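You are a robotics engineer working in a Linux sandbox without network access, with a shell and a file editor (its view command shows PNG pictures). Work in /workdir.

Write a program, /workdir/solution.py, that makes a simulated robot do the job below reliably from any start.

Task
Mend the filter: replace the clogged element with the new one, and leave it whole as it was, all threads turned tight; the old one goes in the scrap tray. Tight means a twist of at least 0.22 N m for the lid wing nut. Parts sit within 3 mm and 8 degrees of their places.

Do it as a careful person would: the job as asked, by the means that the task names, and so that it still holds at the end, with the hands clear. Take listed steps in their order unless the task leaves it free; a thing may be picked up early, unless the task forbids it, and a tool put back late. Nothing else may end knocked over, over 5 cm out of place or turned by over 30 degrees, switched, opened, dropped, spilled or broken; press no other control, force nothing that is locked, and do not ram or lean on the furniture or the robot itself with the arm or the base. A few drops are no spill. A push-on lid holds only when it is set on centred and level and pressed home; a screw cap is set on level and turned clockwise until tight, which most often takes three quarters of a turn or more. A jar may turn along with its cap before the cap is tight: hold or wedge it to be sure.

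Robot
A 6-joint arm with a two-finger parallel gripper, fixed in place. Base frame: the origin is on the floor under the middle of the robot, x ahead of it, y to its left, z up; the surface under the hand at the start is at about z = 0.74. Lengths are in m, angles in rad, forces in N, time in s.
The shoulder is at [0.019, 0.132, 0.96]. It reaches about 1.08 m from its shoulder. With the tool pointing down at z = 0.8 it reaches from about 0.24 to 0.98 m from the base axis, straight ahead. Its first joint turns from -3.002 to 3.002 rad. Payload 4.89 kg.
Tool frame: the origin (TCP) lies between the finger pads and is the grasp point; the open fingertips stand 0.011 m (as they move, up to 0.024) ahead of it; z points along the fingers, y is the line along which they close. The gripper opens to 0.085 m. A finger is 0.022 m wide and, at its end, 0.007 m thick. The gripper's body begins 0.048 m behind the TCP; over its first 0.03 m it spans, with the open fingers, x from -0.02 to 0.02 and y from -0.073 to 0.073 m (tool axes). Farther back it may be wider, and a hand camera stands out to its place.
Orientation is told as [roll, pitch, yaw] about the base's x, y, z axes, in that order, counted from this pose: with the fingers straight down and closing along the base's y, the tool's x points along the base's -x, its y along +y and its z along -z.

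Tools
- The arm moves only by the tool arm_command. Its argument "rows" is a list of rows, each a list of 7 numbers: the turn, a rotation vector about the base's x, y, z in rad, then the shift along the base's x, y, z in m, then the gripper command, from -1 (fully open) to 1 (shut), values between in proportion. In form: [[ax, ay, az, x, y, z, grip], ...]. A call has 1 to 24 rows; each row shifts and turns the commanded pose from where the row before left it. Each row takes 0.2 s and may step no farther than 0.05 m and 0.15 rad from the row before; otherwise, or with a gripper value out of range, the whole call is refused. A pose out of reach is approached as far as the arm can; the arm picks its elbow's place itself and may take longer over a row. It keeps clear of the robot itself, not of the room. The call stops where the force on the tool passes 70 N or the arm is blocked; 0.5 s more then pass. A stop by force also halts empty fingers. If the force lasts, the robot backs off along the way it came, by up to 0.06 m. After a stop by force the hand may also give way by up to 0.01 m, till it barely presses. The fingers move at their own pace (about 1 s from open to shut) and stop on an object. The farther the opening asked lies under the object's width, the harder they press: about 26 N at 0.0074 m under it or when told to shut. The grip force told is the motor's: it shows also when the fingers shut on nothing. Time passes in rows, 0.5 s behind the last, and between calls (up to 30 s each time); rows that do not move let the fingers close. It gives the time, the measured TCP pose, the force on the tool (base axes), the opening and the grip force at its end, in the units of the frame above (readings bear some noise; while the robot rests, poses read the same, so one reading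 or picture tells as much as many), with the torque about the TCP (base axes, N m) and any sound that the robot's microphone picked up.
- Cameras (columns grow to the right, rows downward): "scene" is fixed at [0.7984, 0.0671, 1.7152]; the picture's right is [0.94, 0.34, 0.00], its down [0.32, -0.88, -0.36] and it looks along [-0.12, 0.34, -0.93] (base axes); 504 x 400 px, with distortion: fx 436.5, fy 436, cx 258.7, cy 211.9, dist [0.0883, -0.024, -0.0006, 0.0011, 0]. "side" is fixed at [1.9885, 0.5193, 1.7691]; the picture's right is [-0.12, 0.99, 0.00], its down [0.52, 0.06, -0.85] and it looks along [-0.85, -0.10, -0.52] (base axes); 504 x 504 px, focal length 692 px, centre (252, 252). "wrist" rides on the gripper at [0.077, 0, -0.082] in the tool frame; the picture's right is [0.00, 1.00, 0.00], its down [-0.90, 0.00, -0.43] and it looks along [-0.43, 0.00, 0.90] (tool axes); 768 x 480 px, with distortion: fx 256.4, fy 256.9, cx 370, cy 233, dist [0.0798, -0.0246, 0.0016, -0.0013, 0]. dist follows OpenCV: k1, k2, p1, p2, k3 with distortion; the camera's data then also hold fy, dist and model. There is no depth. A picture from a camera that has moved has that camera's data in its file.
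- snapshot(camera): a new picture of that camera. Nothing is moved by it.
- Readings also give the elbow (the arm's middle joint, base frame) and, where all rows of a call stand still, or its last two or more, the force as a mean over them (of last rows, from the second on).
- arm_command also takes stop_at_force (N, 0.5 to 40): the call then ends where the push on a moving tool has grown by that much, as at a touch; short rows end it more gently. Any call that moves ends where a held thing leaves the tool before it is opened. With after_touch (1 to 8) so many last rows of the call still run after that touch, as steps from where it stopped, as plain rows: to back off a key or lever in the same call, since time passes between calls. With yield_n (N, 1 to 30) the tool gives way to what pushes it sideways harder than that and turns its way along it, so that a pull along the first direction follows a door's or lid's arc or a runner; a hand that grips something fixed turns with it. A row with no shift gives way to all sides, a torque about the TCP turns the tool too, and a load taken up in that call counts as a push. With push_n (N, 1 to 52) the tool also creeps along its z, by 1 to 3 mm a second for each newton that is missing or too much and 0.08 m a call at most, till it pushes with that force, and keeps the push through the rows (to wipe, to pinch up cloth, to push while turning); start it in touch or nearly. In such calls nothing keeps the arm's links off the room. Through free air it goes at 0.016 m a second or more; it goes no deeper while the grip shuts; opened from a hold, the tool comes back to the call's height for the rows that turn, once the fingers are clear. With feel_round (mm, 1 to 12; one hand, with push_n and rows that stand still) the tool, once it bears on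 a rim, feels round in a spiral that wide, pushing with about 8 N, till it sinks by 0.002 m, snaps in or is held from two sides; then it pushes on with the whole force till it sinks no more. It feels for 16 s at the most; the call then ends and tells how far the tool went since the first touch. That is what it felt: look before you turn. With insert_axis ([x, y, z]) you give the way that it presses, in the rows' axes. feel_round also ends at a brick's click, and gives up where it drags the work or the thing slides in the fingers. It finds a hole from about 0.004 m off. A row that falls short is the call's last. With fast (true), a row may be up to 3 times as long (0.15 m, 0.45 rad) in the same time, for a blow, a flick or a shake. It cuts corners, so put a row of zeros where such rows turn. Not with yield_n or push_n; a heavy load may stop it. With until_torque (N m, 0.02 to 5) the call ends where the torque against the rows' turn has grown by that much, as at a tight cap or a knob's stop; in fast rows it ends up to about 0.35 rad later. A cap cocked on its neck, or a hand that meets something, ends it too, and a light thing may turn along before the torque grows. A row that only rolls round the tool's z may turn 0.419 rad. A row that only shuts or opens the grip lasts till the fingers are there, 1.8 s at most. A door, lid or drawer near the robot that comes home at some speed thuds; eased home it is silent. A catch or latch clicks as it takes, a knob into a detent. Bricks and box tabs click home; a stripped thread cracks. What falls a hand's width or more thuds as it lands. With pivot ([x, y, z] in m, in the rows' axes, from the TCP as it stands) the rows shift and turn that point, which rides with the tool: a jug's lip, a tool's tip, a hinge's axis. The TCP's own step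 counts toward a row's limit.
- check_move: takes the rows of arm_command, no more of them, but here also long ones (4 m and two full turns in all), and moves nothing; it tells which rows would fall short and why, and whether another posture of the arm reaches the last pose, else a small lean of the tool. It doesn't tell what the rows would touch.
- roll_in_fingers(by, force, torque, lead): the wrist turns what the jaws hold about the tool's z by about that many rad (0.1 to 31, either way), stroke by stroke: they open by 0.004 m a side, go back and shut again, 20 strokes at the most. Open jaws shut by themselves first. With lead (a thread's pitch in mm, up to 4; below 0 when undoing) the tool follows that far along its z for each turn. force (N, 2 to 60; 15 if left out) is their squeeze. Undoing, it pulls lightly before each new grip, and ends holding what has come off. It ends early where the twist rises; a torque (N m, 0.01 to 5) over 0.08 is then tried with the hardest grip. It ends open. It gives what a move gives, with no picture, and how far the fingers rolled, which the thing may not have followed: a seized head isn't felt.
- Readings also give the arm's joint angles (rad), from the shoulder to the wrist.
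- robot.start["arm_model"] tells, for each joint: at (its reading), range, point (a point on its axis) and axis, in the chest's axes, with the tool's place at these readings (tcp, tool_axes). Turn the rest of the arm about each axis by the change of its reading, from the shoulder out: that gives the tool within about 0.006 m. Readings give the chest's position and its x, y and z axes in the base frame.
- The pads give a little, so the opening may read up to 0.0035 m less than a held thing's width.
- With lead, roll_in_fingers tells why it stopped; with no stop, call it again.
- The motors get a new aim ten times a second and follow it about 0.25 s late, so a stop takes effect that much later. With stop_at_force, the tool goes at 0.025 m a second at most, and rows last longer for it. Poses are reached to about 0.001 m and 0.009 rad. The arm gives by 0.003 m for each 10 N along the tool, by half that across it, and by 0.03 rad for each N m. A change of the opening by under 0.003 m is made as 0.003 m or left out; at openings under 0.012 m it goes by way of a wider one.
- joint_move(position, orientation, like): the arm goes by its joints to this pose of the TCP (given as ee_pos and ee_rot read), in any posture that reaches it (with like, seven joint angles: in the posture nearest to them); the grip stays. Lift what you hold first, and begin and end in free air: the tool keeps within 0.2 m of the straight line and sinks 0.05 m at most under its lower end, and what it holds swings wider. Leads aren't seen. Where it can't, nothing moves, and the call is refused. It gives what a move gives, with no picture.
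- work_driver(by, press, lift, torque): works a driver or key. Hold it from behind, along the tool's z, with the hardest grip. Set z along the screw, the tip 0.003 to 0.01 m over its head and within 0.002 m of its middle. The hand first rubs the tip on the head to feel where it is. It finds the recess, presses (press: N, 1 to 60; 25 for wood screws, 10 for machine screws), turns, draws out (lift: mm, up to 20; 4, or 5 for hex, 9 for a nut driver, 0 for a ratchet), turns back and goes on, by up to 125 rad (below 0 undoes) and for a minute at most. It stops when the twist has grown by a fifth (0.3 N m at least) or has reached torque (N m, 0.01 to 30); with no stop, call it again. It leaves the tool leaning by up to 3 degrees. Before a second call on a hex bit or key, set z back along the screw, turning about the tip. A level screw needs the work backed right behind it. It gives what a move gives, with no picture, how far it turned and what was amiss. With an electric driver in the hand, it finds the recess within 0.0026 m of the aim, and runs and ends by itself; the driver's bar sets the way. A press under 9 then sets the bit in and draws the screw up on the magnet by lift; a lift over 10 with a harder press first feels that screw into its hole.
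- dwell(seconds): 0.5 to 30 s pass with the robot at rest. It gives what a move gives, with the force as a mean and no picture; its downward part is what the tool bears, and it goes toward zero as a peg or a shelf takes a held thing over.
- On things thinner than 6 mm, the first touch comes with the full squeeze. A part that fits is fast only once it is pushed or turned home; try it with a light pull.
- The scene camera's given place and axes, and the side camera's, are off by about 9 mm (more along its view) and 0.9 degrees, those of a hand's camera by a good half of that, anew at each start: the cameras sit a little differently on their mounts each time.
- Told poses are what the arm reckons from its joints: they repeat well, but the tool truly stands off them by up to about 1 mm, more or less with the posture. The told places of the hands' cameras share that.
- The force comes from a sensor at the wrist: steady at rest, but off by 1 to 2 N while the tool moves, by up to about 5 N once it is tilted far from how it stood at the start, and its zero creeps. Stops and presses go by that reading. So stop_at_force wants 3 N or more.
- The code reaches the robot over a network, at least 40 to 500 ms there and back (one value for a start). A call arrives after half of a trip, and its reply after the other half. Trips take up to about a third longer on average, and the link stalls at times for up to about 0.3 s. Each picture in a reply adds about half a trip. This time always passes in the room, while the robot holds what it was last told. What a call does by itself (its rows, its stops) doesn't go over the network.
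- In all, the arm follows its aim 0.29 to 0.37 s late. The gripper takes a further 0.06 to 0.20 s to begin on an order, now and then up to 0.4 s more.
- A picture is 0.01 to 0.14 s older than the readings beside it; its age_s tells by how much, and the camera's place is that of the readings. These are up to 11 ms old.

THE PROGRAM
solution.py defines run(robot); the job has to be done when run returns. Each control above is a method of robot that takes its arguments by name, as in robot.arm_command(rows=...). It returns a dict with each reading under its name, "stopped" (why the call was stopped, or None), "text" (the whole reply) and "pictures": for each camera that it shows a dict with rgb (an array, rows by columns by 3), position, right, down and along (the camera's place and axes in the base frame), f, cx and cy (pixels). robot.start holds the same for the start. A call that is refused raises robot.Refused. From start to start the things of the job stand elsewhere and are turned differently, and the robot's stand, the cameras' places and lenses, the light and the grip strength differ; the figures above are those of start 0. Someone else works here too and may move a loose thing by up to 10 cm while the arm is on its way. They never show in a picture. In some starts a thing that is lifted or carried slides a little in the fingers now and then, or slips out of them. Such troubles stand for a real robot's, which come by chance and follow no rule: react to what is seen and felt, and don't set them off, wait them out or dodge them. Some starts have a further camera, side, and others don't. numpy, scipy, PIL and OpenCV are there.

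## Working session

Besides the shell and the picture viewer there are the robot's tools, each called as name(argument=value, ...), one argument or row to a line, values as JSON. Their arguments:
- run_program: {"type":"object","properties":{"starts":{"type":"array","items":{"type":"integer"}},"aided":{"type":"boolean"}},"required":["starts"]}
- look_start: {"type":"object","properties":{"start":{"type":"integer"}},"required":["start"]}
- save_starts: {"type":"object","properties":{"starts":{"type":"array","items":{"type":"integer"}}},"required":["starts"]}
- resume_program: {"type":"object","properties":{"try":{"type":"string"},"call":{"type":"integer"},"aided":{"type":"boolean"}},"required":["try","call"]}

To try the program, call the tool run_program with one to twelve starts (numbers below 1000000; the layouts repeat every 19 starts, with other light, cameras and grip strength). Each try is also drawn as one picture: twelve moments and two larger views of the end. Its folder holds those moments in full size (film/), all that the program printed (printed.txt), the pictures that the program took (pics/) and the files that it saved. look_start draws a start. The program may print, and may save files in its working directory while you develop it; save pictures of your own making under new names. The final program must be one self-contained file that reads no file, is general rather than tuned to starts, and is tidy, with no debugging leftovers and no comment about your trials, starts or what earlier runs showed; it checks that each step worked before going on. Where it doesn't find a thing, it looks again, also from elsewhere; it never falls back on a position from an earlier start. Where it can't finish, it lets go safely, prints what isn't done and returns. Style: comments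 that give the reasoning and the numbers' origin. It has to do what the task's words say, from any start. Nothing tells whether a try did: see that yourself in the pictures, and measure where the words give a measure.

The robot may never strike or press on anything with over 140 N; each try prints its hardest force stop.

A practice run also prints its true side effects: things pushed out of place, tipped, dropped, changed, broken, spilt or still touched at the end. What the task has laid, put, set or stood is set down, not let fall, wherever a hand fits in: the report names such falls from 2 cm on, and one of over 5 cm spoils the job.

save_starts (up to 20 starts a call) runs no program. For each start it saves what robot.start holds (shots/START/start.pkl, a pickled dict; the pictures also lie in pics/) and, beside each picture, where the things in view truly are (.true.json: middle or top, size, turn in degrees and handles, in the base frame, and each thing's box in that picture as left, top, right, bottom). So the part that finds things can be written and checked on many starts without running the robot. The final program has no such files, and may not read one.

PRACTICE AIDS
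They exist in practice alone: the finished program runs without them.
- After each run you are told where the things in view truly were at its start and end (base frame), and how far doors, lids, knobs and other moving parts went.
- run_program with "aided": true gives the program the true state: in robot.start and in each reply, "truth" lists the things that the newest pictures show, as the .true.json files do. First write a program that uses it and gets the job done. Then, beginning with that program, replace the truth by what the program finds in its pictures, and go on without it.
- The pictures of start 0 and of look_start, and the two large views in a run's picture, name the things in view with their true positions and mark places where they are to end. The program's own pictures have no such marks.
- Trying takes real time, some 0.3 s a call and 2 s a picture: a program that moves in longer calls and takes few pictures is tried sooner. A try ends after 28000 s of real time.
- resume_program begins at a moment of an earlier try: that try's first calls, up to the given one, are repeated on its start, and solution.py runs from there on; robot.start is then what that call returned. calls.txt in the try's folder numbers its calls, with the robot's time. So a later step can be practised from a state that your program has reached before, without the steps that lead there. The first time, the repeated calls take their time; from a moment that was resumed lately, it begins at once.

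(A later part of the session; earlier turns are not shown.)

```bash
cd /workdir && sed -n 1391,1851p solution.py
```

```text
            for aside in () if part.on else (0, 5 * MM, -5 * MM):
                grip = grip or self.choose_grip(part, rough_grips(part, aside), None, blocked)
            if grip is None:
                raise Unfinished(f'the hand cannot get at the {part.kind.name} where it is')
            self.grip, arm.opening = grip, grip.opening
            clear = self.clear_of(part)
            self.travel(backed(part.T @ grip.tool, clear + more) for more in (0.05, 0.03, 0.08, 0.01))
            views, hover = [self.look()], arm.T
            if not self.confirm(part, views):
                continue
            if not arm.ease(backed(part.T @ grip.tool, clear), 5):
                views.append(self.look())
                if not (self.confirm(part, views[1:]) and self.confirm(part, views)):
                    continue
                if not arm.ease(part.T @ grip.tool, 4, creep=8 * MM):
                    if part.on or part in self.vouched or self.scene.colour(part, part.T, self.look()) > 0.2:
                        return
            blocked.append(part.T @ grip.tool)
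            arm.go(hover, GUARDED)
            self.find(part.on or part)
        raise Setback(f'the fingers did not get round the {part.kind.name}')

    def squeeze(self, part):
        """Closes the fingers, and checks by their opening that they have the part as planned."""
        arm, grip = self.arm, self.grip
        self.vouched.clear()
        # The pads give, so the opening reads up to 3.5 mm less than the part's width.
        least = grip.width - 4 * MM if grip.exact else 2 * MM
        # A part that twists out of an awkward hold would be wedged against the bench if the fingers shut.
        arm.grip(least - 3 * MM if grip.exact and not grip.working else 0)
        if arm.opening and arm.width > least:
            arm.grip(0)
        if not least < arm.width < grip.width + (2.5 if grip.working else 5) * MM:
            if not part.on:
                self.scene.drop(part)       # it isn't as it was thought to be, and has to be found afresh
            raise Setback(f'the fingers did not close on the {part.kind.name}')

    def take(self, part):
        """Notes that the gripped part now goes with the hand. The pads have centred it between them."""
        self.scene.drop(part)
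        part.put(part.T, self.arm)
        part.local[1, 3] -= (part.local @ self.grip.tool)[1, 3]
        self.held, self.arm.held_width = part, self.arm.width

    def pick(self, part):
        self.reach(part)
        self.squeeze(part)
        clear = shifted(self.arm.T, (part.kind.draw + 0.02) * Z) if part.on else backed(self.arm.T, 0.04)
        self.take(part)
        self.arm.go(clear, GUARDED)

    def fetch(self, part):
        """Takes a part with its working grip. If it lies or is hard to get at, it is first stood elsewhere."""
        for _ in range(6):
            self.pick(part)
            if self.grip.working:
                return
            self.park()
        raise Unfinished(f'the {part.kind.name} could not be stood up and taken squarely')

    def let_go(self, T, on=None):
        """Leaves the held part to rest at the height and tilt of the pose T, draws back, and sees that it stays."""
        part, arm = self.held, self.arm
        self.scene.add(part, part.kind.levelled(arm.T @ inverse(self.over(T, 0)) @ T, T), on)
        self.held = None
        self.vouched.clear()
        arm.grip(self.grip.opening)
        arm.retreat(self.clear_of(part) + 0.04)
        self.confirm(part, [self.look()])

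    def over(self, T, height):
        """The tool's pose that has the held part this high over the pose T.

        Where the hand would lean too far for that, the part is tipped onto the edge of its foot, from
        where it rocks upright. And the fingers, if they reach lower than the part, stay above the bench.
        """
        kind, tool = self.held.kind, T @ inverse(self.held.local)
        if -tool[2, 2] < np.cos(FLATTEST):
            ahead = unit(tool[:3, 2] * (1, 1, 0))
            tool = turned(tool, kind.rock * np.cross(Z, ahead), T[:3, 3] + kind.foot * ahead)
        sunk = self.scene.z - lowest(placed(tool, fingers(self.grip.width) + fingers(self.grip.opening)))
        return shifted(tool, Z * (height + max(sunk, 0)))

    def set_down(self, T):
        """Stands the held part at T. It is let go only if it is felt to bear on something at that height."""
        self.travel([self.over(T, self.HOVER)])
        self.look()
        touched = self.arm.ease(self.over(T, -6 * MM), 4, creep=16 * MM)
        if touched and self.arm.T[2, 3] < self.over(T, 8 * MM)[2, 3]:
            self.let_go(T)
        else:
            self.arm.go(self.over(T, self.HOVER), GUARDED)
        return self.held is None

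    def reserved(self):
        """Solids that stand for room that will be needed later."""
        return []

    def park(self):
        barred = self.reserved()
        for _ in range(4):
            spot = self.choose_spot(barred)
            if self.set_down(spot):
                return
            barred += placed(spot, [cylinder(30, (0, 25))])
        raise Unfinished(f'the {self.held.kind.name} found no footing on the bench')

    def insert(self, guide, seat, wrist=None):
        """Lowers the held part into a seat, given in the guide's frame, until it is felt to be home."""
        arm, part = self.arm, self.held
        spins = np.arange(0, 2 * PI, PI if part.kind.keyed else PI / 12)
        _, T = self.choose_spin(guide.T @ seat, spins, self.scene.solids(), np.zeros((0, 4)), wrist)
        if T is None:
            raise Unfinished(f'the hand has no room to fit the {part.kind.name}')
        seat, draw = inverse(guide.T) @ T, part.kind.draw
        for _ in range(4):
            self.travel(self.over(guide.T @ seat, draw + more) for more in (0.035, 0.05))
            views = [self.look()]
            if self.confirm(guide, views):
                arm.ease(self.over(guide.T @ seat, draw + 0.012), 4)
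                views.append(self.look())
                if self.confirm(guide, views[1:]) and self.confirm(guide, views):
                    break
        else:
            raise Setback(f'the {guide.kind.name} does not keep still')
        if not self.grip.working:
            raise Setback(f'the {part.kind.name} slid in the fingers')
        T = guide.T @ seat
        arm.go(self.over(T, draw + 3 * MM), 2 * CREEP)
        arm.ease(self.over(T, -4 * MM), 4, creep=1)
        near = min(draw / 2, 3.5 * MM)      # a slide too small to be seen may account for 3.5 mm
        if part.T[2, 3] > T[2, 3] + near:
            # It bears on a rim: feel round for the opening, then go on down from there.
            arm.send([STILL] * 3, push_n=6, feel_round=3)
            if part.T[2, 3] > T[2, 3] + near:
                arm.ease(shifted(arm.T, Z * (T[2, 3] - 4 * MM - part.T[2, 3])), 4, creep=1)
        if abs(part.T[2, 3] - T[2, 3]) > near:
            raise Setback(f'the {part.kind.name} did not go home')
        return T


# ----------------------------------------------------------------------------- the job

class Job(Handler):
    """The steps of the leaflet: nuts, lid, spring and element off, the new element in, and back again."""
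    # Views as (height over the bench, turn, pitch). The high ones clear anything on the bench. The
    # turns and pitches differ widely, because only that tells the camera's place on the hand.
    HIGH_VIEWS = (0.36, 0, 0), (0.34, -1.2, 0.4), (0.36, -2.4, 0), (0.34, -1.2, -0.3), (0.34, 0.4, 0.4), \
        (0.36, 1.5, 0), (0.34, 2.4, 0.3)
    LOW_VIEWS = (0.21, 2.4, 0), (0.21, 1.1, 0.3), (0.21, -0.5, 0)
    THREAD = 4.5 * MM       # from where a nut's thread takes down to the lid
    HALF_TURN = 0.5 * MM    # the thread's pitch is 1 mm
    PASSING = 50 * MM       # the opening at which the pads pass round the wings
    WING_PLAY = 0.38        # how far the pads turn on a nut's hub before they bear on its wings
    # Twists in N m. 0.22 is asked for; a nut may hold with only two thirds of the twist put on it, so twice
    # that is aimed at. More is not safe: the filter stands loose, and at about 0.6 it swings round the stud.
    FIRM, TIGHT, SWINGING = 0.3, 0.45, 0.5

    def __init__(self, robot):
        super().__init__(robot)
        self.housing, self.lid, self.spring, self.old, self.new, self.tray = (
            Part(KINDS[name]) for name in ('housing', 'lid', 'spring', 'old', 'new', 'tray'))
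        self.nuts = [Part(KINDS['nut']) for _ in STUDS]
        self.loosened = set()   # the nuts that have been worked on

    # ------------------------------------------------------------------------- the first look round

    def survey(self):
        """Finds the filter, the camera's true place, the bench, the leaflet, the tray and the new element.

        The first pictures only tell where to look. Failing them, it looks across the arm's reach.
        """
        arm, scene = self.arm, self.scene
        views = [arm.view(picture) for name, picture in arm.robot.start['pictures'].items() if name != 'side']
        found = search(KINDS['closed'], views, [], arm.T[:3, 3], 0.6, scene.z)
        across = [0.65 * np.array([np.cos(a), np.sin(a), 0]) for a in (0, 0.7, -0.7)]
        for centre in [T[:3, 3] for T, _, _ in found[:2]] + across:
            views = [self.look_from(centre, *view) for view in self.HIGH_VIEWS]
            cloud = self.calibrate(views)
            found = search(KINDS['closed'], views, [], centre, 0.5, scene.z)
            # In plain view the filter scores about 0.9 for its colour and 0.5 for its edges.
            if found and found[0][1] + found[0][2] > 0.95:
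                break
        else:
            raise Unfinished('the filter is nowhere to be seen')
        T = found[0][0]
        if length((T[:3, 3] - centre)[:2]) > 0.1:
            views += [self.look_from(T[:3, 3], *view) for view in self.HIGH_VIEWS]
            cloud = self.calibrate(views)
        scene.leaflet = find_leaflet(cloud, T[:3, 3], scene.z)
        scene.add(self.housing, T)
        for part, seat in ((self.old, ELEMENT_SEAT), (self.spring, ELEMENT_SEAT @ SPRING_SEAT), (self.lid, LID_SEAT),
                           *zip(self.nuts, STUDS)):
            scene.add(part, T @ seat, self.housing)
        views += [self.look_from(T[:3, 3], *view) for view in self.LOW_VIEWS]
        self.calibrate(views)
        T, _ = fit_edges(KINDS['closed'].shape, T, views, [], (5 * MM, 5 * MM, 5 * MM, 0.001, 0.001, 0.1))
        # The fit tells the height to about 0.5 mm, so a small difference from the told one means nothing.
        scene.z += (T[2, 3] - scene.z) * (abs(T[2, 3] - scene.z) > 1.5 * MM)
        self.housing.put(pose((*T[:2, 3], scene.z), heading(T[:3, 0]) * Z))
        self.bench = Bench(views, T[:3, 3], scene.z)
        unseen = [nut for nut in self.nuts if not scene.track(nut, views[-3:], ALL_SPINS)]
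        for part in (self.tray, self.new):
            guesses = scene.candidates(part, views, [(T[:3, 3], 0.45, scene.z)])
            scene.add(part, guesses[0] if guesses else self.housing.T)
            if not guesses:
                self.find(part)
        for nut in unseen:
            self.find(nut, dazzled(nut.kind, nut.T, views[-3:]))

    def calibrate(self, views):
        self.arm.mount, cloud = calibrate(views)
        for view in views:
            view.mount = self.arm.mount
        return cloud

    def places(self, part, centre):
        """Besides the bench: the tray's floor, the housing's plate, and the top of the lid or element.

        The heights are those of their shapes. Only parts small enough to stay there are looked for.
        """
        housing, tray, z = self.housing.T[:3, 3], self.tray.T[:3, 3], self.scene.z
        more = [(tray, 0.09, z + 4 * MM), (housing, 0.08, z + 8 * MM)] if part.kind.radius < 0.03 else []
        if part.kind.height < 0.03:
            more += [(housing, 0.04, z + (138 if self.lid.on is self.housing else 120) * MM)]
        return super().places(part, centre) + [place for place in more if length((place[0] - centre)[:2]) < 0.2]

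    def seats(self, part):
        taken = [other.local[:3, 3] for other in self.scene.parts if other.on is self.housing]
        if part in self.nuts:
            seats = [shifted(stud, up * self.THREAD * Z) for stud in STUDS for up in (0, 0.5, 1)]
        else:
            seats = {self.lid: [LID_SEAT], self.spring: [ELEMENT_SEAT @ SPRING_SEAT],
                     self.old: [ELEMENT_SEAT], self.new: [ELEMENT_SEAT]}.get(part, [])
        return [(self.housing.T @ seat, self.housing) for seat in seats
                if all(length(seat[:3, 3] - other) > 8 * MM for other in taken)]

    def reserved(self):
        return placed(self.tray.T @ TRAY_FLOOR, self.old.kind.shape) if self.old.on else []

    # ------------------------------------------------------------------------- the wing nuts

    def turn_back(self, by, before, z):
        """Lets go of a nut and turns the open hand back for the next stroke, which is at the height z.

        A hand that was beside the stud's axis has been pulled across it by the half turn since the
        pose before. The axis lies halfway, and the next stroke is made there.
        """
        arm = self.arm
        pulled = (arm.T - before)[:3, 3] * (1, 1, 0)
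        arm.grip(self.PASSING)
        arm.roll(by)
        shift = pulled / 2 + Z * (z - arm.T[2, 3])
        if length(shift) > 0.4 * MM:
            arm.shift(shift)

    def lift_off(self, nut, unloaded):
        """Takes the gripped nut off its stud if the thread has let go of it, and tells whether it has."""
        arm, standing, gripping = self.arm, nut.T, self.arm.T
        arm.shift(3 * MM * Z)
        # Drawn up by 3 mm, a nut that is still on its thread pulls back with about 5 N.
        if arm.lift_force < unloaded - 2.5:
            arm.shift(-3 * MM * Z)
            return False
        # Its wings trail the hand by anything up to WING_PLAY.
        nut.put(turned(arm.T @ inverse(self.grip.tool), -self.WING_PLAY / 2 * Z))
        self.take(nut)
        if not arm.ease(backed(arm.T, 0.012), 6, creep=1):
            arm.go(backed(arm.T, 0.02), GUARDED)
            return True
        # It binds, and would wedge fast if it were pushed back down.
        arm.ease(gripping, 3, creep=1)
        self.scene.add(nut, standing, self.housing)
        self.held = None
        raise Setback('a wing nut binds on its stud')

    def unscrew(self, nut):
        """Undoes a nut by half turns, after each of which its wings stand as they did, and takes it off.

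        From 70 % of the thread's length on, a light pull before each stroke tells whether it is free.
        A nut that was worked on before is pulled from the first: if it has dropped back onto its stud,
        it lifts off freely but may not turn.
        """
        arm, again = self.arm, nut in self.loosened
        self.reach(nut, wrist=1.6)      # undoing turns the last joint down, so begin high in its range
        self.loosened.add(nut)
        for stroke in range(20):
            unloaded, risen = arm.lift_force, (nut.local - STUDS[0])[2, 3]
            self.squeeze(nut)
            if (again or risen > 0.7 * self.THREAD) and self.lift_off(nut, unloaded):
                return
            # The first stroke is slow: a stop comes 0.3 s late, and a nut that sticks swings the filter meanwhile.
            before, (turn, pace) = arm.T, (PI, 0.3) if stroke else (PI + 0.8 * self.WING_PLAY, 0.15)
            if arm.roll(turn, pace, until_torque=self.SWINGING):
                raise Setback('a wing nut is jammed')
            nut.local[2, 3] += min(self.HALF_TURN, self.THREAD - risen)
            self.turn_back(-turn, before, (nut.T @ self.grip.tool)[2, 3])
        raise Unfinished('a wing nut does not come off')

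    def screw_on(self, nut, stud):
        """Sets a nut on its stud and runs it down by half turns until it meets the lid."""
        arm = self.arm
        self.fetch(nut)
        T = self.insert(self.housing, shifted(stud, self.THREAD * Z), wrist=-2.5)
        # From here on the stud holds the nut, and the hand turns about the stud's axis.
        axis = nut.T[:2, 3]
        self.scene.add(nut, T, self.housing)
        self.held = None
        arm.grip(self.grip.opening)
        arm.go(tool_pose((*axis, (T @ self.grip.tool)[2, 3]), lean_and_yaw(arm.T)[1]))
        # The thread is 8 or 9 half turns long. A nut that is stiff far sooner is cocked; one that never is, isn't on.
        for stroke in range(14):
            self.squeeze(nut)
            if stroke < 2:
                arm.shift(-1 * MM * Z)      # some 2 N, so that the thread takes
            before = arm.T
            if arm.roll(-PI, 0.2, until_torque=0.15) or arm.twist > 0.15:     # running free takes about 0.05 N m
                break
            nut.local[2, 3] = max(nut.local[2, 3] - self.HALF_TURN, stud[2, 3])
            self.turn_back(PI, before, (nut.T @ self.grip.tool)[2, 3])
        else:
            raise Setback('a wing nut did not take its thread')
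        if stroke < 5:
            raise Setback('a wing nut stuck on its way down')
        self.tighten(nut, self.housing.T @ stud)

    def tighten(self, nut, seat):
        """Turns the gripped nut on in small steps until it is tight, and lets go of it."""
        arm, twists = self.arm, [0]
        # Each step adds 0.06 N m. If six bring a firm twist no further, the filter is turning along.
        while twists[-1] < self.TIGHT and sum(twist > self.FIRM for twist in twists) < 6:
            if len(twists) > 40:
                raise Setback('a wing nut does not get tight')
            if arm.joints[5] > arm.linkage.range[5, 1] - 0.2:
                self.turn_back(PI, arm.T, arm.T[2, 3])
                self.squeeze(nut)
            arm.roll(-0.08)
            twists.append(arm.twist)
        T = turned(arm.T @ inverse(self.grip.tool), self.WING_PLAY * Z)
        self.scene.add(nut, turned(seat, Z * turn_between(seat, T)[2]), self.housing)
        arm.grip(self.grip.opening)
        arm.retreat(0.07)
        self.confirm(nut, [self.look()])

    # ------------------------------------------------------------------------- the steps

    def take_off(self, part):
        if part in self.nuts and part.on:
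            self.unscrew(part)
        else:
            self.pick(part)
        self.park()

    def scrap(self):
        self.fetch(self.old)
        for _ in range(4):
            _, T = self.choose_spin(self.tray.T @ TRAY_FLOOR, np.arange(0, 2 * PI, PI / 12), self.scene.solids(),
                                    np.zeros((0, 4)))
            if T is None:
                raise Unfinished('the hand has no room over the scrap tray')
            self.travel([self.over(T, self.HOVER)])
            if self.confirm(self.tray, [self.look()]) and self.set_down(T):
                break
        # The tray's nearer walls are 62 mm from its middle.
        if self.held or abs(carry(inverse(self.tray.T), self.old.middle)[:2]).max() > 0.05:
            raise Setback('the clogged element is not in the scrap tray')

    def fit(self, part, guide, seat):
        self.fetch(part)
        self.let_go(self.insert(guide, seat), self.housing)
        if part.on is not self.housing:
            raise Setback(f'the {part.kind.name} did not stay in its seat')

    def fit_lid(self):
        """The lid hides the spring, and one that slipped may have knocked it off: so look first."""
        if self.lid.on:
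            self.take_off(self.lid)
        if self.spring.on:
            self.confirm(self.spring, [self.look_from(self.housing.middle, 0.2, 0)])
        if not self.spring.on:
            self.fit(self.spring, self.new, SPRING_SEAT)
        self.fit(self.lid, self.housing, LID_SEAT)

    def fit_nut(self, nut, stud):
        if nut.on:
            self.take_off(nut)
        self.screw_on(nut, stud)

    def steps(self):
        first, second = self.nuts
        return [('finding the parts', self.survey),
                ('taking off the first wing nut', lambda: self.take_off(first)),
                ('taking off the second wing nut', lambda: self.take_off(second)),
                ('taking off the lid', lambda: self.take_off(self.lid)),
                ('taking off the spring', lambda: self.take_off(self.spring)),
                ('putting the clogged element in the scrap tray', self.scrap),
                ('fitting the new element', lambda: self.fit(self.new, self.housing, ELEMENT_SEAT)),
                ('fitting the spring', lambda: self.fit(self.spring, self.new, SPRING_SEAT)),
                ('fitting the lid', self.fit_lid),
                ('tightening the first wing nut', lambda: self.fit_nut(first, STUDS[0])),
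                ('tightening the second wing nut', lambda: self.fit_nut(second, STUDS[1]))]

    def withdraw(self):
        """Draws the hand back until it, and what it holds, is clear of everything."""
        arm = self.arm
        if self.held and not arm.held_width:
            self.held.put(self.held.T)
            self.held = None
        if self.grip and not self.held:
            arm.grip(self.grip.opening)
        spheres = np.vstack([hand_spheres(arm.width), self.load_spheres()])
        for by in np.arange(0.03, 0.17, 0.01):
            if gaps(self.scene.solids(), moved_spheres([backed(arm.T, by)], spheres)).min() > self.ROOM:
                break
        arm.retreat(by)

    def recover(self):
        """After a setback: a part still held is stood on the bench, one that was lost is found again."""
        self.withdraw()
        if self.held:
            self.park()
        for part in (self.housing, self.tray, self.lid, self.old, self.new, self.spring, *self.nuts):
            if self.bench and part not in self.scene.parts:
                self.find(part)

    def attempt(self, step):
        """Runs a step, and after each setback puts things in order and begins it again."""
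        setback = None
        for _ in range(6):
            try:
                if setback:
                    print(f'Trying again, because {setback}.')
                    self.recover()
                return step()
            except Setback as reason:
                setback = reason
        raise Unfinished(setback)

    def leave(self):
        """Ends with nothing in the hand, and the hand well above the work."""
        try:
            self.withdraw()
            if self.held:
                self.park()
            self.arm.opening = 0.085
            self.look_from(self.arm.T[:3, 3], 0.3, 0)
        except (Setback, Unfinished, self.arm.robot.Refused) as reason:
            print(f'The hand could not be cleared: {reason}.')


def run(robot):
    job = Job(robot)
    steps = job.steps()
    try:
        while steps:
            job.attempt(steps[0][1])
            steps.pop(0)
        print('The filter is mended.')
    except (Unfinished, robot.Refused) as reason:
        print(f'Stopped, because {reason}. Not done: {"; ".join(name for name, _ in steps)}.')
    job.leave()
```

run_program(
  starts=[4012,4013,4014,4015,4016,4017,4018,4019,4020,4021,4022,4023],
)

```text
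start 4012: the program ran to its end; ended at 832 s after 399 calls; force stops 0; side effects: none; picture: runs/047_start4012/film.png
truly, at the start (base frame, m): new element middle [0.678, 0.313, 0.796], turned 15.0 degrees; filter lid middle [0.553, 0.327, 0.869], turned 45.0 degrees; lid wing nut middle [0.512, 0.286, 0.886], turned 45.0 degrees; lid wing nut middle [0.594, 0.368, 0.886], turned 45.0 degrees; scrap top [0.539, 0.115, 0.744], turned 45.0 degrees; filter housing middle [0.551, 0.329, 0.815], turned 45.0 degrees; scrap tray middle [0.539, 0.115, 0.757], turned 45.0 degrees; return filter leaflet middle [0.361, 0.513, 0.873], turned 29.0 degrees
truly, at the end (base frame, m): new element middle [0.552, 0.327, 0.808], turned 17.0 degrees; filter lid middle [0.553, 0.327, 0.869], turned 45.0 degrees; lid wing nut middle [0.511, 0.286, 0.886], turned 47.0 degrees; lid wing nut middle [0.594, 0.368, 0.886], turned 45.0 degrees; clogged element middle [0.539, 0.114, 0.8], turned 30.0 degrees; scrap top [0.539, 0.115, 0.744], turned 45.0 degrees; filter housing middle [0.55, 0.329, 0.815], turned 45.0 degrees; scrap tray middle [0.539, 0.115, 0.757], turned 45.0 degrees; return filter leaflet middle [0.361, 0.513, 0.873], turned 29.0 degrees
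The filter is mended.

start 4013: the program ran to its end; ended at 886 s after 428 calls; force stops 0; side effects: none; picture: runs/047_start4013/film.png
truly, at the start (base frame, m): new element middle [0.638, 0.489, 0.796], turned -29.0 degrees; filter lid middle [0.694, 0.397, 0.869], turned 45.0 degrees; lid wing nut middle [0.653, 0.356, 0.886], turned 45.0 degrees; lid wing nut middle [0.735, 0.438, 0.886], turned 45.0 degrees; scrap top [0.68, 0.185, 0.744], turned 45.0 degrees; return filter leaflet middle [0.482, 0.559, 0.873], turned 50.0 degrees; filter housing middle [0.692, 0.4, 0.815], turned 45.0 degrees
truly, at the end (base frame, m): new element middle [0.695, 0.396, 0.808], turned -47.0 degrees; filter lid middle [0.694, 0.397, 0.869], turned 44.0 degrees; lid wing nut middle [0.653, 0.357, 0.886], turned 42.0 degrees; lid wing nut middle [0.736, 0.437, 0.886], turned 41.0 degrees; clogged element middle [0.68, 0.185, 0.8], turned 30.0 degrees; scrap top [0.68, 0.185, 0.744], turned 45.0 degrees; filter housing middle [0.692, 0.399, 0.815], turned 44.0 degrees; return filter leaflet middle [0.482, 0.559, 0.873], turned 50.0 degrees; scrap tray middle [0.68, 0.185, 0.757], turned 45.0 degrees
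The filter is mended.

start 4014: the program ran to its end; ended at 903 s after 455 calls; force stops 0; side effects: none; picture: runs/047_start4014/film.png
truly, at the start (base frame, m): new element middle [0.815, 0.541, 0.796], turned 50.0 degrees; filter lid middle [0.659, 0.362, 0.869], turned 45.0 degrees; lid wing nut middle [0.618, 0.321, 0.886], turned 45.0 degrees; lid wing nut middle [0.7, 0.403, 0.886], turned 45.0 degrees; scrap top [0.645, 0.15, 0.744], turned 45.0 degrees; return filter leaflet middle [0.505, 0.474, 0.873], turned 46.0 degrees; filter housing middle [0.657, 0.364, 0.815], turned 45.0 degrees
truly, at the end (base frame, m): new element middle [0.658, 0.362, 0.808], turned 28.0 degrees; filter lid middle [0.659, 0.361, 0.869], turned 44.0 degrees; lid wing nut middle [0.617, 0.321, 0.886], turned -136.0 degrees; lid wing nut middle [0.7, 0.402, 0.886], turned 41.0 degrees; clogged element middle [0.643, 0.149, 0.8], turned 30.0 degrees; scrap top [0.645, 0.15, 0.744], turned 45.0 degrees; filter housing middle [0.656, 0.364, 0.815], turned 45.0 degrees; return filter leaflet middle [0.505, 0.474, 0.873], turned 46.0 degrees; scrap tray middle [0.645, 0.15, 0.757], turned 45.0 degrees
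Trying again, because the lid slid in the fingers.
The filter is mended.

start 4015: the program ran to its end; ended at 822 s after 405 calls; force stops 0; side effects: none; picture: runs/047_start4015/film.png
truly, at the start (base frame, m): new element middle [0.69, 0.247, 0.796], turned 44.0 degrees; filter lid middle [0.588, 0.291, 0.869], turned 45.0 degrees; lid wing nut middle [0.547, 0.25, 0.886], turned 45.0 degrees; lid wing nut middle [0.629, 0.332, 0.886], turned 45.0 degrees; scrap top [0.574, 0.079, 0.744], turned 45.0 degrees; scrap tray middle [0.574, 0.079, 0.757], turned 45.0 degrees
truly, at the end (base frame, m): new element middle [0.587, 0.291, 0.808], turned 46.0 degrees; filter lid middle [0.586, 0.292, 0.869], turned 45.0 degrees; lid wing nut middle [0.546, 0.25, 0.886], turned 43.0 degrees; lid wing nut middle [0.628, 0.333, 0.886], turned 42.0 degrees; clogged element middle [0.573, 0.078, 0.8], turned 16.0 degrees; scrap top [0.574, 0.079, 0.744], turned 45.0 degrees; filter housing middle [0.585, 0.294, 0.815], turned 45.0 degrees; return filter leaflet middle [0.509, 0.489, 0.873], turned 51.0 degrees; scrap tray middle [0.574, 0.079, 0.757], turned 45.0 degrees
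The filter is mended.

start 4016: the program ran to its end; ended at 862 s after 418 calls; force stops 0; side effects: none; picture: runs/047_start4016/film.png
truly, at the start (base frame, m): new element middle [0.621, 0.489, 0.796], turned -14.0 degrees; filter lid middle [0.518, 0.362, 0.869], turned 45.0 degrees; lid wing nut middle [0.477, 0.321, 0.886], turned 45.0 degrees; lid wing nut middle [0.559, 0.403, 0.886], turned 45.0 degrees; scrap top [0.503, 0.15, 0.744], turned 45.0 degrees; scrap tray middle [0.503, 0.15, 0.757], turned 45.0 degrees
truly, at the end (base frame, m): new element middle [0.517, 0.363, 0.808], turned -19.0 degrees; filter lid middle [0.517, 0.363, 0.869], turned 44.0 degrees; lid wing nut middle [0.476, 0.322, 0.886], turned -134.0 degrees; lid wing nut middle [0.558, 0.403, 0.886], turned 177.0 degrees; clogged element middle [0.504, 0.149, 0.8], turned 29.0 degrees; scrap top [0.503, 0.15, 0.744], turned 45.0 degrees; filter housing middle [0.515, 0.364, 0.815], turned 45.0 degrees; scrap tray middle [0.503, 0.15, 0.757], turned 45.0 degrees; return filter leaflet middle [0.298, 0.544, 0.873], turned 29.0 degrees
The filter is mended.

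start 4017: the program ran to its end; ended at 900 s after 419 calls; force stops 0; side effects: none; picture: runs/047_start4017/film.png
truly, at the start (base frame, m): new element middle [0.751, 0.396, 0.796], turned 137.0 degrees; filter lid middle [0.518, 0.362, 0.869], turned 45.0 degrees; lid wing nut middle [0.477, 0.321, 0.886], turned 45.0 degrees; lid wing nut middle [0.559, 0.403, 0.886], turned 45.0 degrees; scrap top [0.503, 0.15, 0.744], turned 45.0 degrees; filter housing middle [0.515, 0.364, 0.815], turned 45.0 degrees; scrap tray middle [0.503, 0.15, 0.757], turned 45.0 degrees; return filter leaflet middle [0.343, 0.548, 0.873], turned 42.0 degrees
truly, at the end (base frame, m): new element middle [0.517, 0.362, 0.808], turned 145.0 degrees; filter lid middle [0.517, 0.362, 0.869], turned 44.0 degrees; lid wing nut middle [0.476, 0.321, 0.886], turned 35.0 degrees; lid wing nut middle [0.558, 0.402, 0.886], turned 42.0 degrees; clogged element middle [0.503, 0.148, 0.8], turned 30.0 degrees; scrap top [0.503, 0.15, 0.744], turned 45.0 degrees; filter housing middle [0.515, 0.363, 0.815], turned 44.0 degrees; return filter leaflet middle [0.343, 0.548, 0.873], turned 42.0 degrees; scrap tray middle [0.503, 0.15, 0.757], turned 45.0 degrees
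The filter is mended.

start 4018: the program ran to its end; ended at 1034 s after 541 calls; force stops 0; side effects: none; picture: runs/047_start4018/film.png
truly, at the start (base frame, m): new element middle [0.606, 0.436, 0.796], turned -157.0 degrees; filter lid middle [0.482, 0.327, 0.869], turned 45.0 degrees; lid wing nut middle [0.441, 0.286, 0.886], turned 45.0 degrees; lid wing nut middle [0.523, 0.368, 0.886], turned 45.0 degrees; scrap top [0.468, 0.115, 0.744], turned 45.0 degrees; scrap tray middle [0.468, 0.115, 0.757], turned 45.0 degrees; filter housing middle [0.48, 0.329, 0.815], turned 45.0 degrees
truly, at the end (base frame, m): new element middle [0.483, 0.326, 0.808], turned -157.0 degrees; filter lid middle [0.483, 0.325, 0.869], turned 45.0 degrees; lid wing nut middle [0.441, 0.285, 0.886], turned 43.0 degrees; lid wing nut middle [0.524, 0.366, 0.886], turned 40.0 degrees; clogged element middle [0.469, 0.113, 0.8], turned 30.0 degrees; scrap top [0.468, 0.115, 0.744], turned 45.0 degrees; filter housing middle [0.481, 0.328, 0.815], turned 44.0 degrees; scrap tray middle [0.468, 0.115, 0.757], turned 45.0 degrees; return filter leaflet middle [0.296, 0.524, 0.873], turned 28.0 degrees
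Trying again, because a part slipped out of the fingers.
Trying again, because a part slipped out of the fingers.
The filter is mended.

start 4019: the program ran to its end; ended at 950 s after 484 calls; force stops 0; side effects: none; picture: runs/047_start4019/film.png
truly, at the start (base frame, m): new element middle [0.822, 0.444, 0.796], turned -141.0 degrees; filter lid middle [0.659, 0.291, 0.869], turned 45.0 degrees; lid wing nut middle [0.618, 0.25, 0.886], turned 45.0 degrees; lid wing nut middle [0.7, 0.332, 0.886], turned 45.0 degrees; scrap top [0.645, 0.079, 0.744], turned 45.0 degrees; return filter leaflet middle [0.427, 0.485, 0.873], turned 48.0 degrees
truly, at the end (base frame, m): new element middle [0.658, 0.29, 0.808], turned -154.0 degrees; filter lid middle [0.658, 0.29, 0.869], turned 44.0 degrees; lid wing nut middle [0.617, 0.25, 0.886], turned 42.0 degrees; lid wing nut middle [0.7, 0.331, 0.886], turned 41.0 degrees; clogged element middle [0.642, 0.078, 0.8], turned 14.0 degrees; scrap top [0.645, 0.079, 0.744], turned 45.0 degrees; filter housing middle [0.656, 0.292, 0.815], turned 44.0 degrees; scrap tray middle [0.645, 0.079, 0.757], turned 45.0 degrees; return filter leaflet middle [0.427, 0.485, 0.873], turned 48.0 degrees
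Trying again, because a part slipped out of the fingers.
Trying again, because a part slipped out of the fingers.
Trying again, because the lid did not go home.
The filter is mended.

start 4020: the program ran to its end; ended at 836 s after 439 calls; force stops 0; side effects: none; picture: runs/047_start4020/film.png
truly, at the start (base frame, m): new element middle [0.852, 0.268, 0.796], turned 72.0 degrees; filter lid middle [0.624, 0.256, 0.869], turned 45.0 degrees; lid wing nut middle [0.583, 0.215, 0.886], turned 45.0 degrees; lid wing nut middle [0.665, 0.297, 0.886], turned 45.0 degrees; scrap top [0.61, 0.044, 0.744], turned 45.0 degrees; filter housing middle [0.622, 0.258, 0.815], turned 45.0 degrees; return filter leaflet middle [0.446, 0.41, 0.873], turned 56.0 degrees; scrap tray middle [0.61, 0.044, 0.757], turned 45.0 degrees
truly, at the end (base frame, m): new element middle [0.623, 0.257, 0.808], turned 90.0 degrees; filter lid middle [0.622, 0.257, 0.869], turned 45.0 degrees; lid wing nut middle [0.581, 0.216, 0.886], turned 42.0 degrees; lid wing nut middle [0.663, 0.298, 0.886], turned 39.0 degrees; clogged element middle [0.609, 0.043, 0.8], turned 15.0 degrees; scrap top [0.61, 0.044, 0.744], turned 45.0 degrees; filter housing middle [0.62, 0.259, 0.815], turned 45.0 degrees; return filter leaflet middle [0.446, 0.41, 0.873], turned 56.0 degrees; scrap tray middle [0.61, 0.044, 0.757], turned 45.0 degrees
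Trying again, because the lid slid in the fingers.
The filter is mended.

start 4021: the program ran to its end; ended at 836 s after 404 calls; force stops 0; side effects: none; picture: runs/047_start4021/film.png
truly, at the start (base frame, m): new element middle [0.851, 0.266, 0.796], turned 180.0 degrees; filter lid middle [0.694, 0.327, 0.869], turned 45.0 degrees; lid wing nut middle [0.653, 0.286, 0.886], turned 45.0 degrees; lid wing nut middle [0.735, 0.368, 0.886], turned 45.0 degrees; scrap top [0.68, 0.115, 0.744], turned 45.0 degrees
truly, at the end (base frame, m): new element middle [0.693, 0.326, 0.808], turned -175.0 degrees; filter lid middle [0.694, 0.326, 0.869], turned 45.0 degrees; lid wing nut middle [0.653, 0.286, 0.886], turned 45.0 degrees; lid wing nut middle [0.736, 0.367, 0.886], turned 40.0 degrees; clogged element middle [0.679, 0.113, 0.8], turned 30.0 degrees; scrap top [0.68, 0.115, 0.744], turned 45.0 degrees; filter housing middle [0.692, 0.329, 0.815], turned 45.0 degrees; scrap tray middle [0.68, 0.115, 0.757], turned 45.0 degrees; return filter leaflet middle [0.492, 0.514, 0.873], turned 33.0 degrees
The filter is mended.

start 4022: the program ran to its end; ended at 782 s after 412 calls; force stops 0; side effects: none; picture: runs/047_start4022/film.png
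truly, at the start (base frame, m): new element middle [0.548, 0.224, 0.796], turned -72.0 degrees; filter lid middle [0.624, 0.327, 0.869], turned 45.0 degrees; lid wing nut middle [0.583, 0.286, 0.886], turned 45.0 degrees; lid wing nut middle [0.665, 0.368, 0.886], turned 45.0 degrees; scrap top [0.61, 0.115, 0.744], turned 45.0 degrees; return filter leaflet middle [0.422, 0.513, 0.873], turned 25.0 degrees
truly, at the end (base frame, m): new element middle [0.624, 0.325, 0.808], turned -74.0 degrees; filter lid middle [0.624, 0.326, 0.869], turned 45.0 degrees; lid wing nut middle [0.583, 0.285, 0.886], turned 47.0 degrees; lid wing nut middle [0.665, 0.367, 0.886], turned 40.0 degrees; clogged element middle [0.61, 0.115, 0.8], turned 30.0 degrees; scrap top [0.61, 0.115, 0.744], turned 45.0 degrees; filter housing middle [0.622, 0.328, 0.815], turned 45.0 degrees; scrap tray middle [0.61, 0.115, 0.757], turned 45.0 degrees; return filter leaflet middle [0.422, 0.513, 0.873], turned 25.0 degrees
The filter is mended.

start 4023: the program ran to its end; ended at 849 s after 426 calls; force stops 0; side effects: none; picture: runs/047_start4023/film.png
truly, at the start (base frame, m): new element middle [0.676, 0.496, 0.796], turned 170.0 degrees; filter lid middle [0.588, 0.362, 0.869], turned 45.0 degrees; lid wing nut middle [0.547, 0.321, 0.886], turned 45.0 degrees; lid wing nut middle [0.629, 0.403, 0.886], turned 45.0 degrees; scrap top [0.574, 0.15, 0.744], turned 45.0 degrees; return filter leaflet middle [0.416, 0.513, 0.873], turned 52.0 degrees; filter housing middle [0.586, 0.364, 0.815], turned 45.0 degrees
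truly, at the end (base frame, m): new element middle [0.587, 0.36, 0.808], turned 170.0 degrees; filter lid middle [0.588, 0.36, 0.869], turned 46.0 degrees; lid wing nut middle [0.547, 0.318, 0.886], turned 41.0 degrees; lid wing nut middle [0.628, 0.401, 0.886], turned -139.0 degrees; clogged element middle [0.574, 0.15, 0.8], turned 30.0 degrees; scrap top [0.574, 0.15, 0.744], turned 45.0 degrees; filter housing middle [0.585, 0.362, 0.815], turned 45.0 degrees; return filter leaflet middle [0.416, 0.513, 0.873], turned 52.0 degrees; scrap tray middle [0.574, 0.15, 0.757], turned 45.0 degrees
The filter is mended.
```

```bash
cd /workdir && cp solution.py final_047.py && ls runs/047_start4016 runs/047_start4016/film && tail -n 22 runs/047_start4016/calls.txt | cut -c1-260; cat dev/tw.py
```

```text
runs/047_start4016:
calls.txt
film
film.png
pics
printed.txt
solution.py

runs/047_start4016/film:
00_0s.png
01_34s.png
02_79s.png
03_116s.png
04_165s.png
05_206s.png
06_290s.png
07_363s.png
08_502s.png
09_692s.png
10_770s.png
11_862s.png
397 831.5 s arm_command
398 836.0 s arm_command
399 837.1 s arm_command
400 838.2 s arm_command
401 839.3 s arm_command
402 840.4 s arm_command
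403 841.5 s arm_command
404 843.3 s arm_command
405 845.8 s arm_command
406 847.5 s arm_command
407 848.6 s arm_command
408 849.8 s arm_command
409 850.9 s arm_command
410 852.0 s arm_command
411 853.5 s arm_command
412 855.5 s arm_command
413 855.7 s snapshot
414 857.2 s arm_command
415 858.7 s arm_command
416 860.3 s arm_command
417 861.6 s arm_command
418 861.9 s snapshot
import sys,glob,re
for d in sorted(glob.glob('runs/'+sys.argv[1]+'*')):
    L=open(d+'/log.txt').read().split('\n'); out=[]; sp=''
    for i,l in enumerate(L):
        if '> tighten' in l:
            tw=[]
            for m in L[i+1:]:
                if 'track' in m.lower(): break
                if 'r -0.08' in m: tw.append(float(re.search(r'Mz (\S+)',m)[1]))
            out.append(tw[-1])
    print(d,'twist',out)
```

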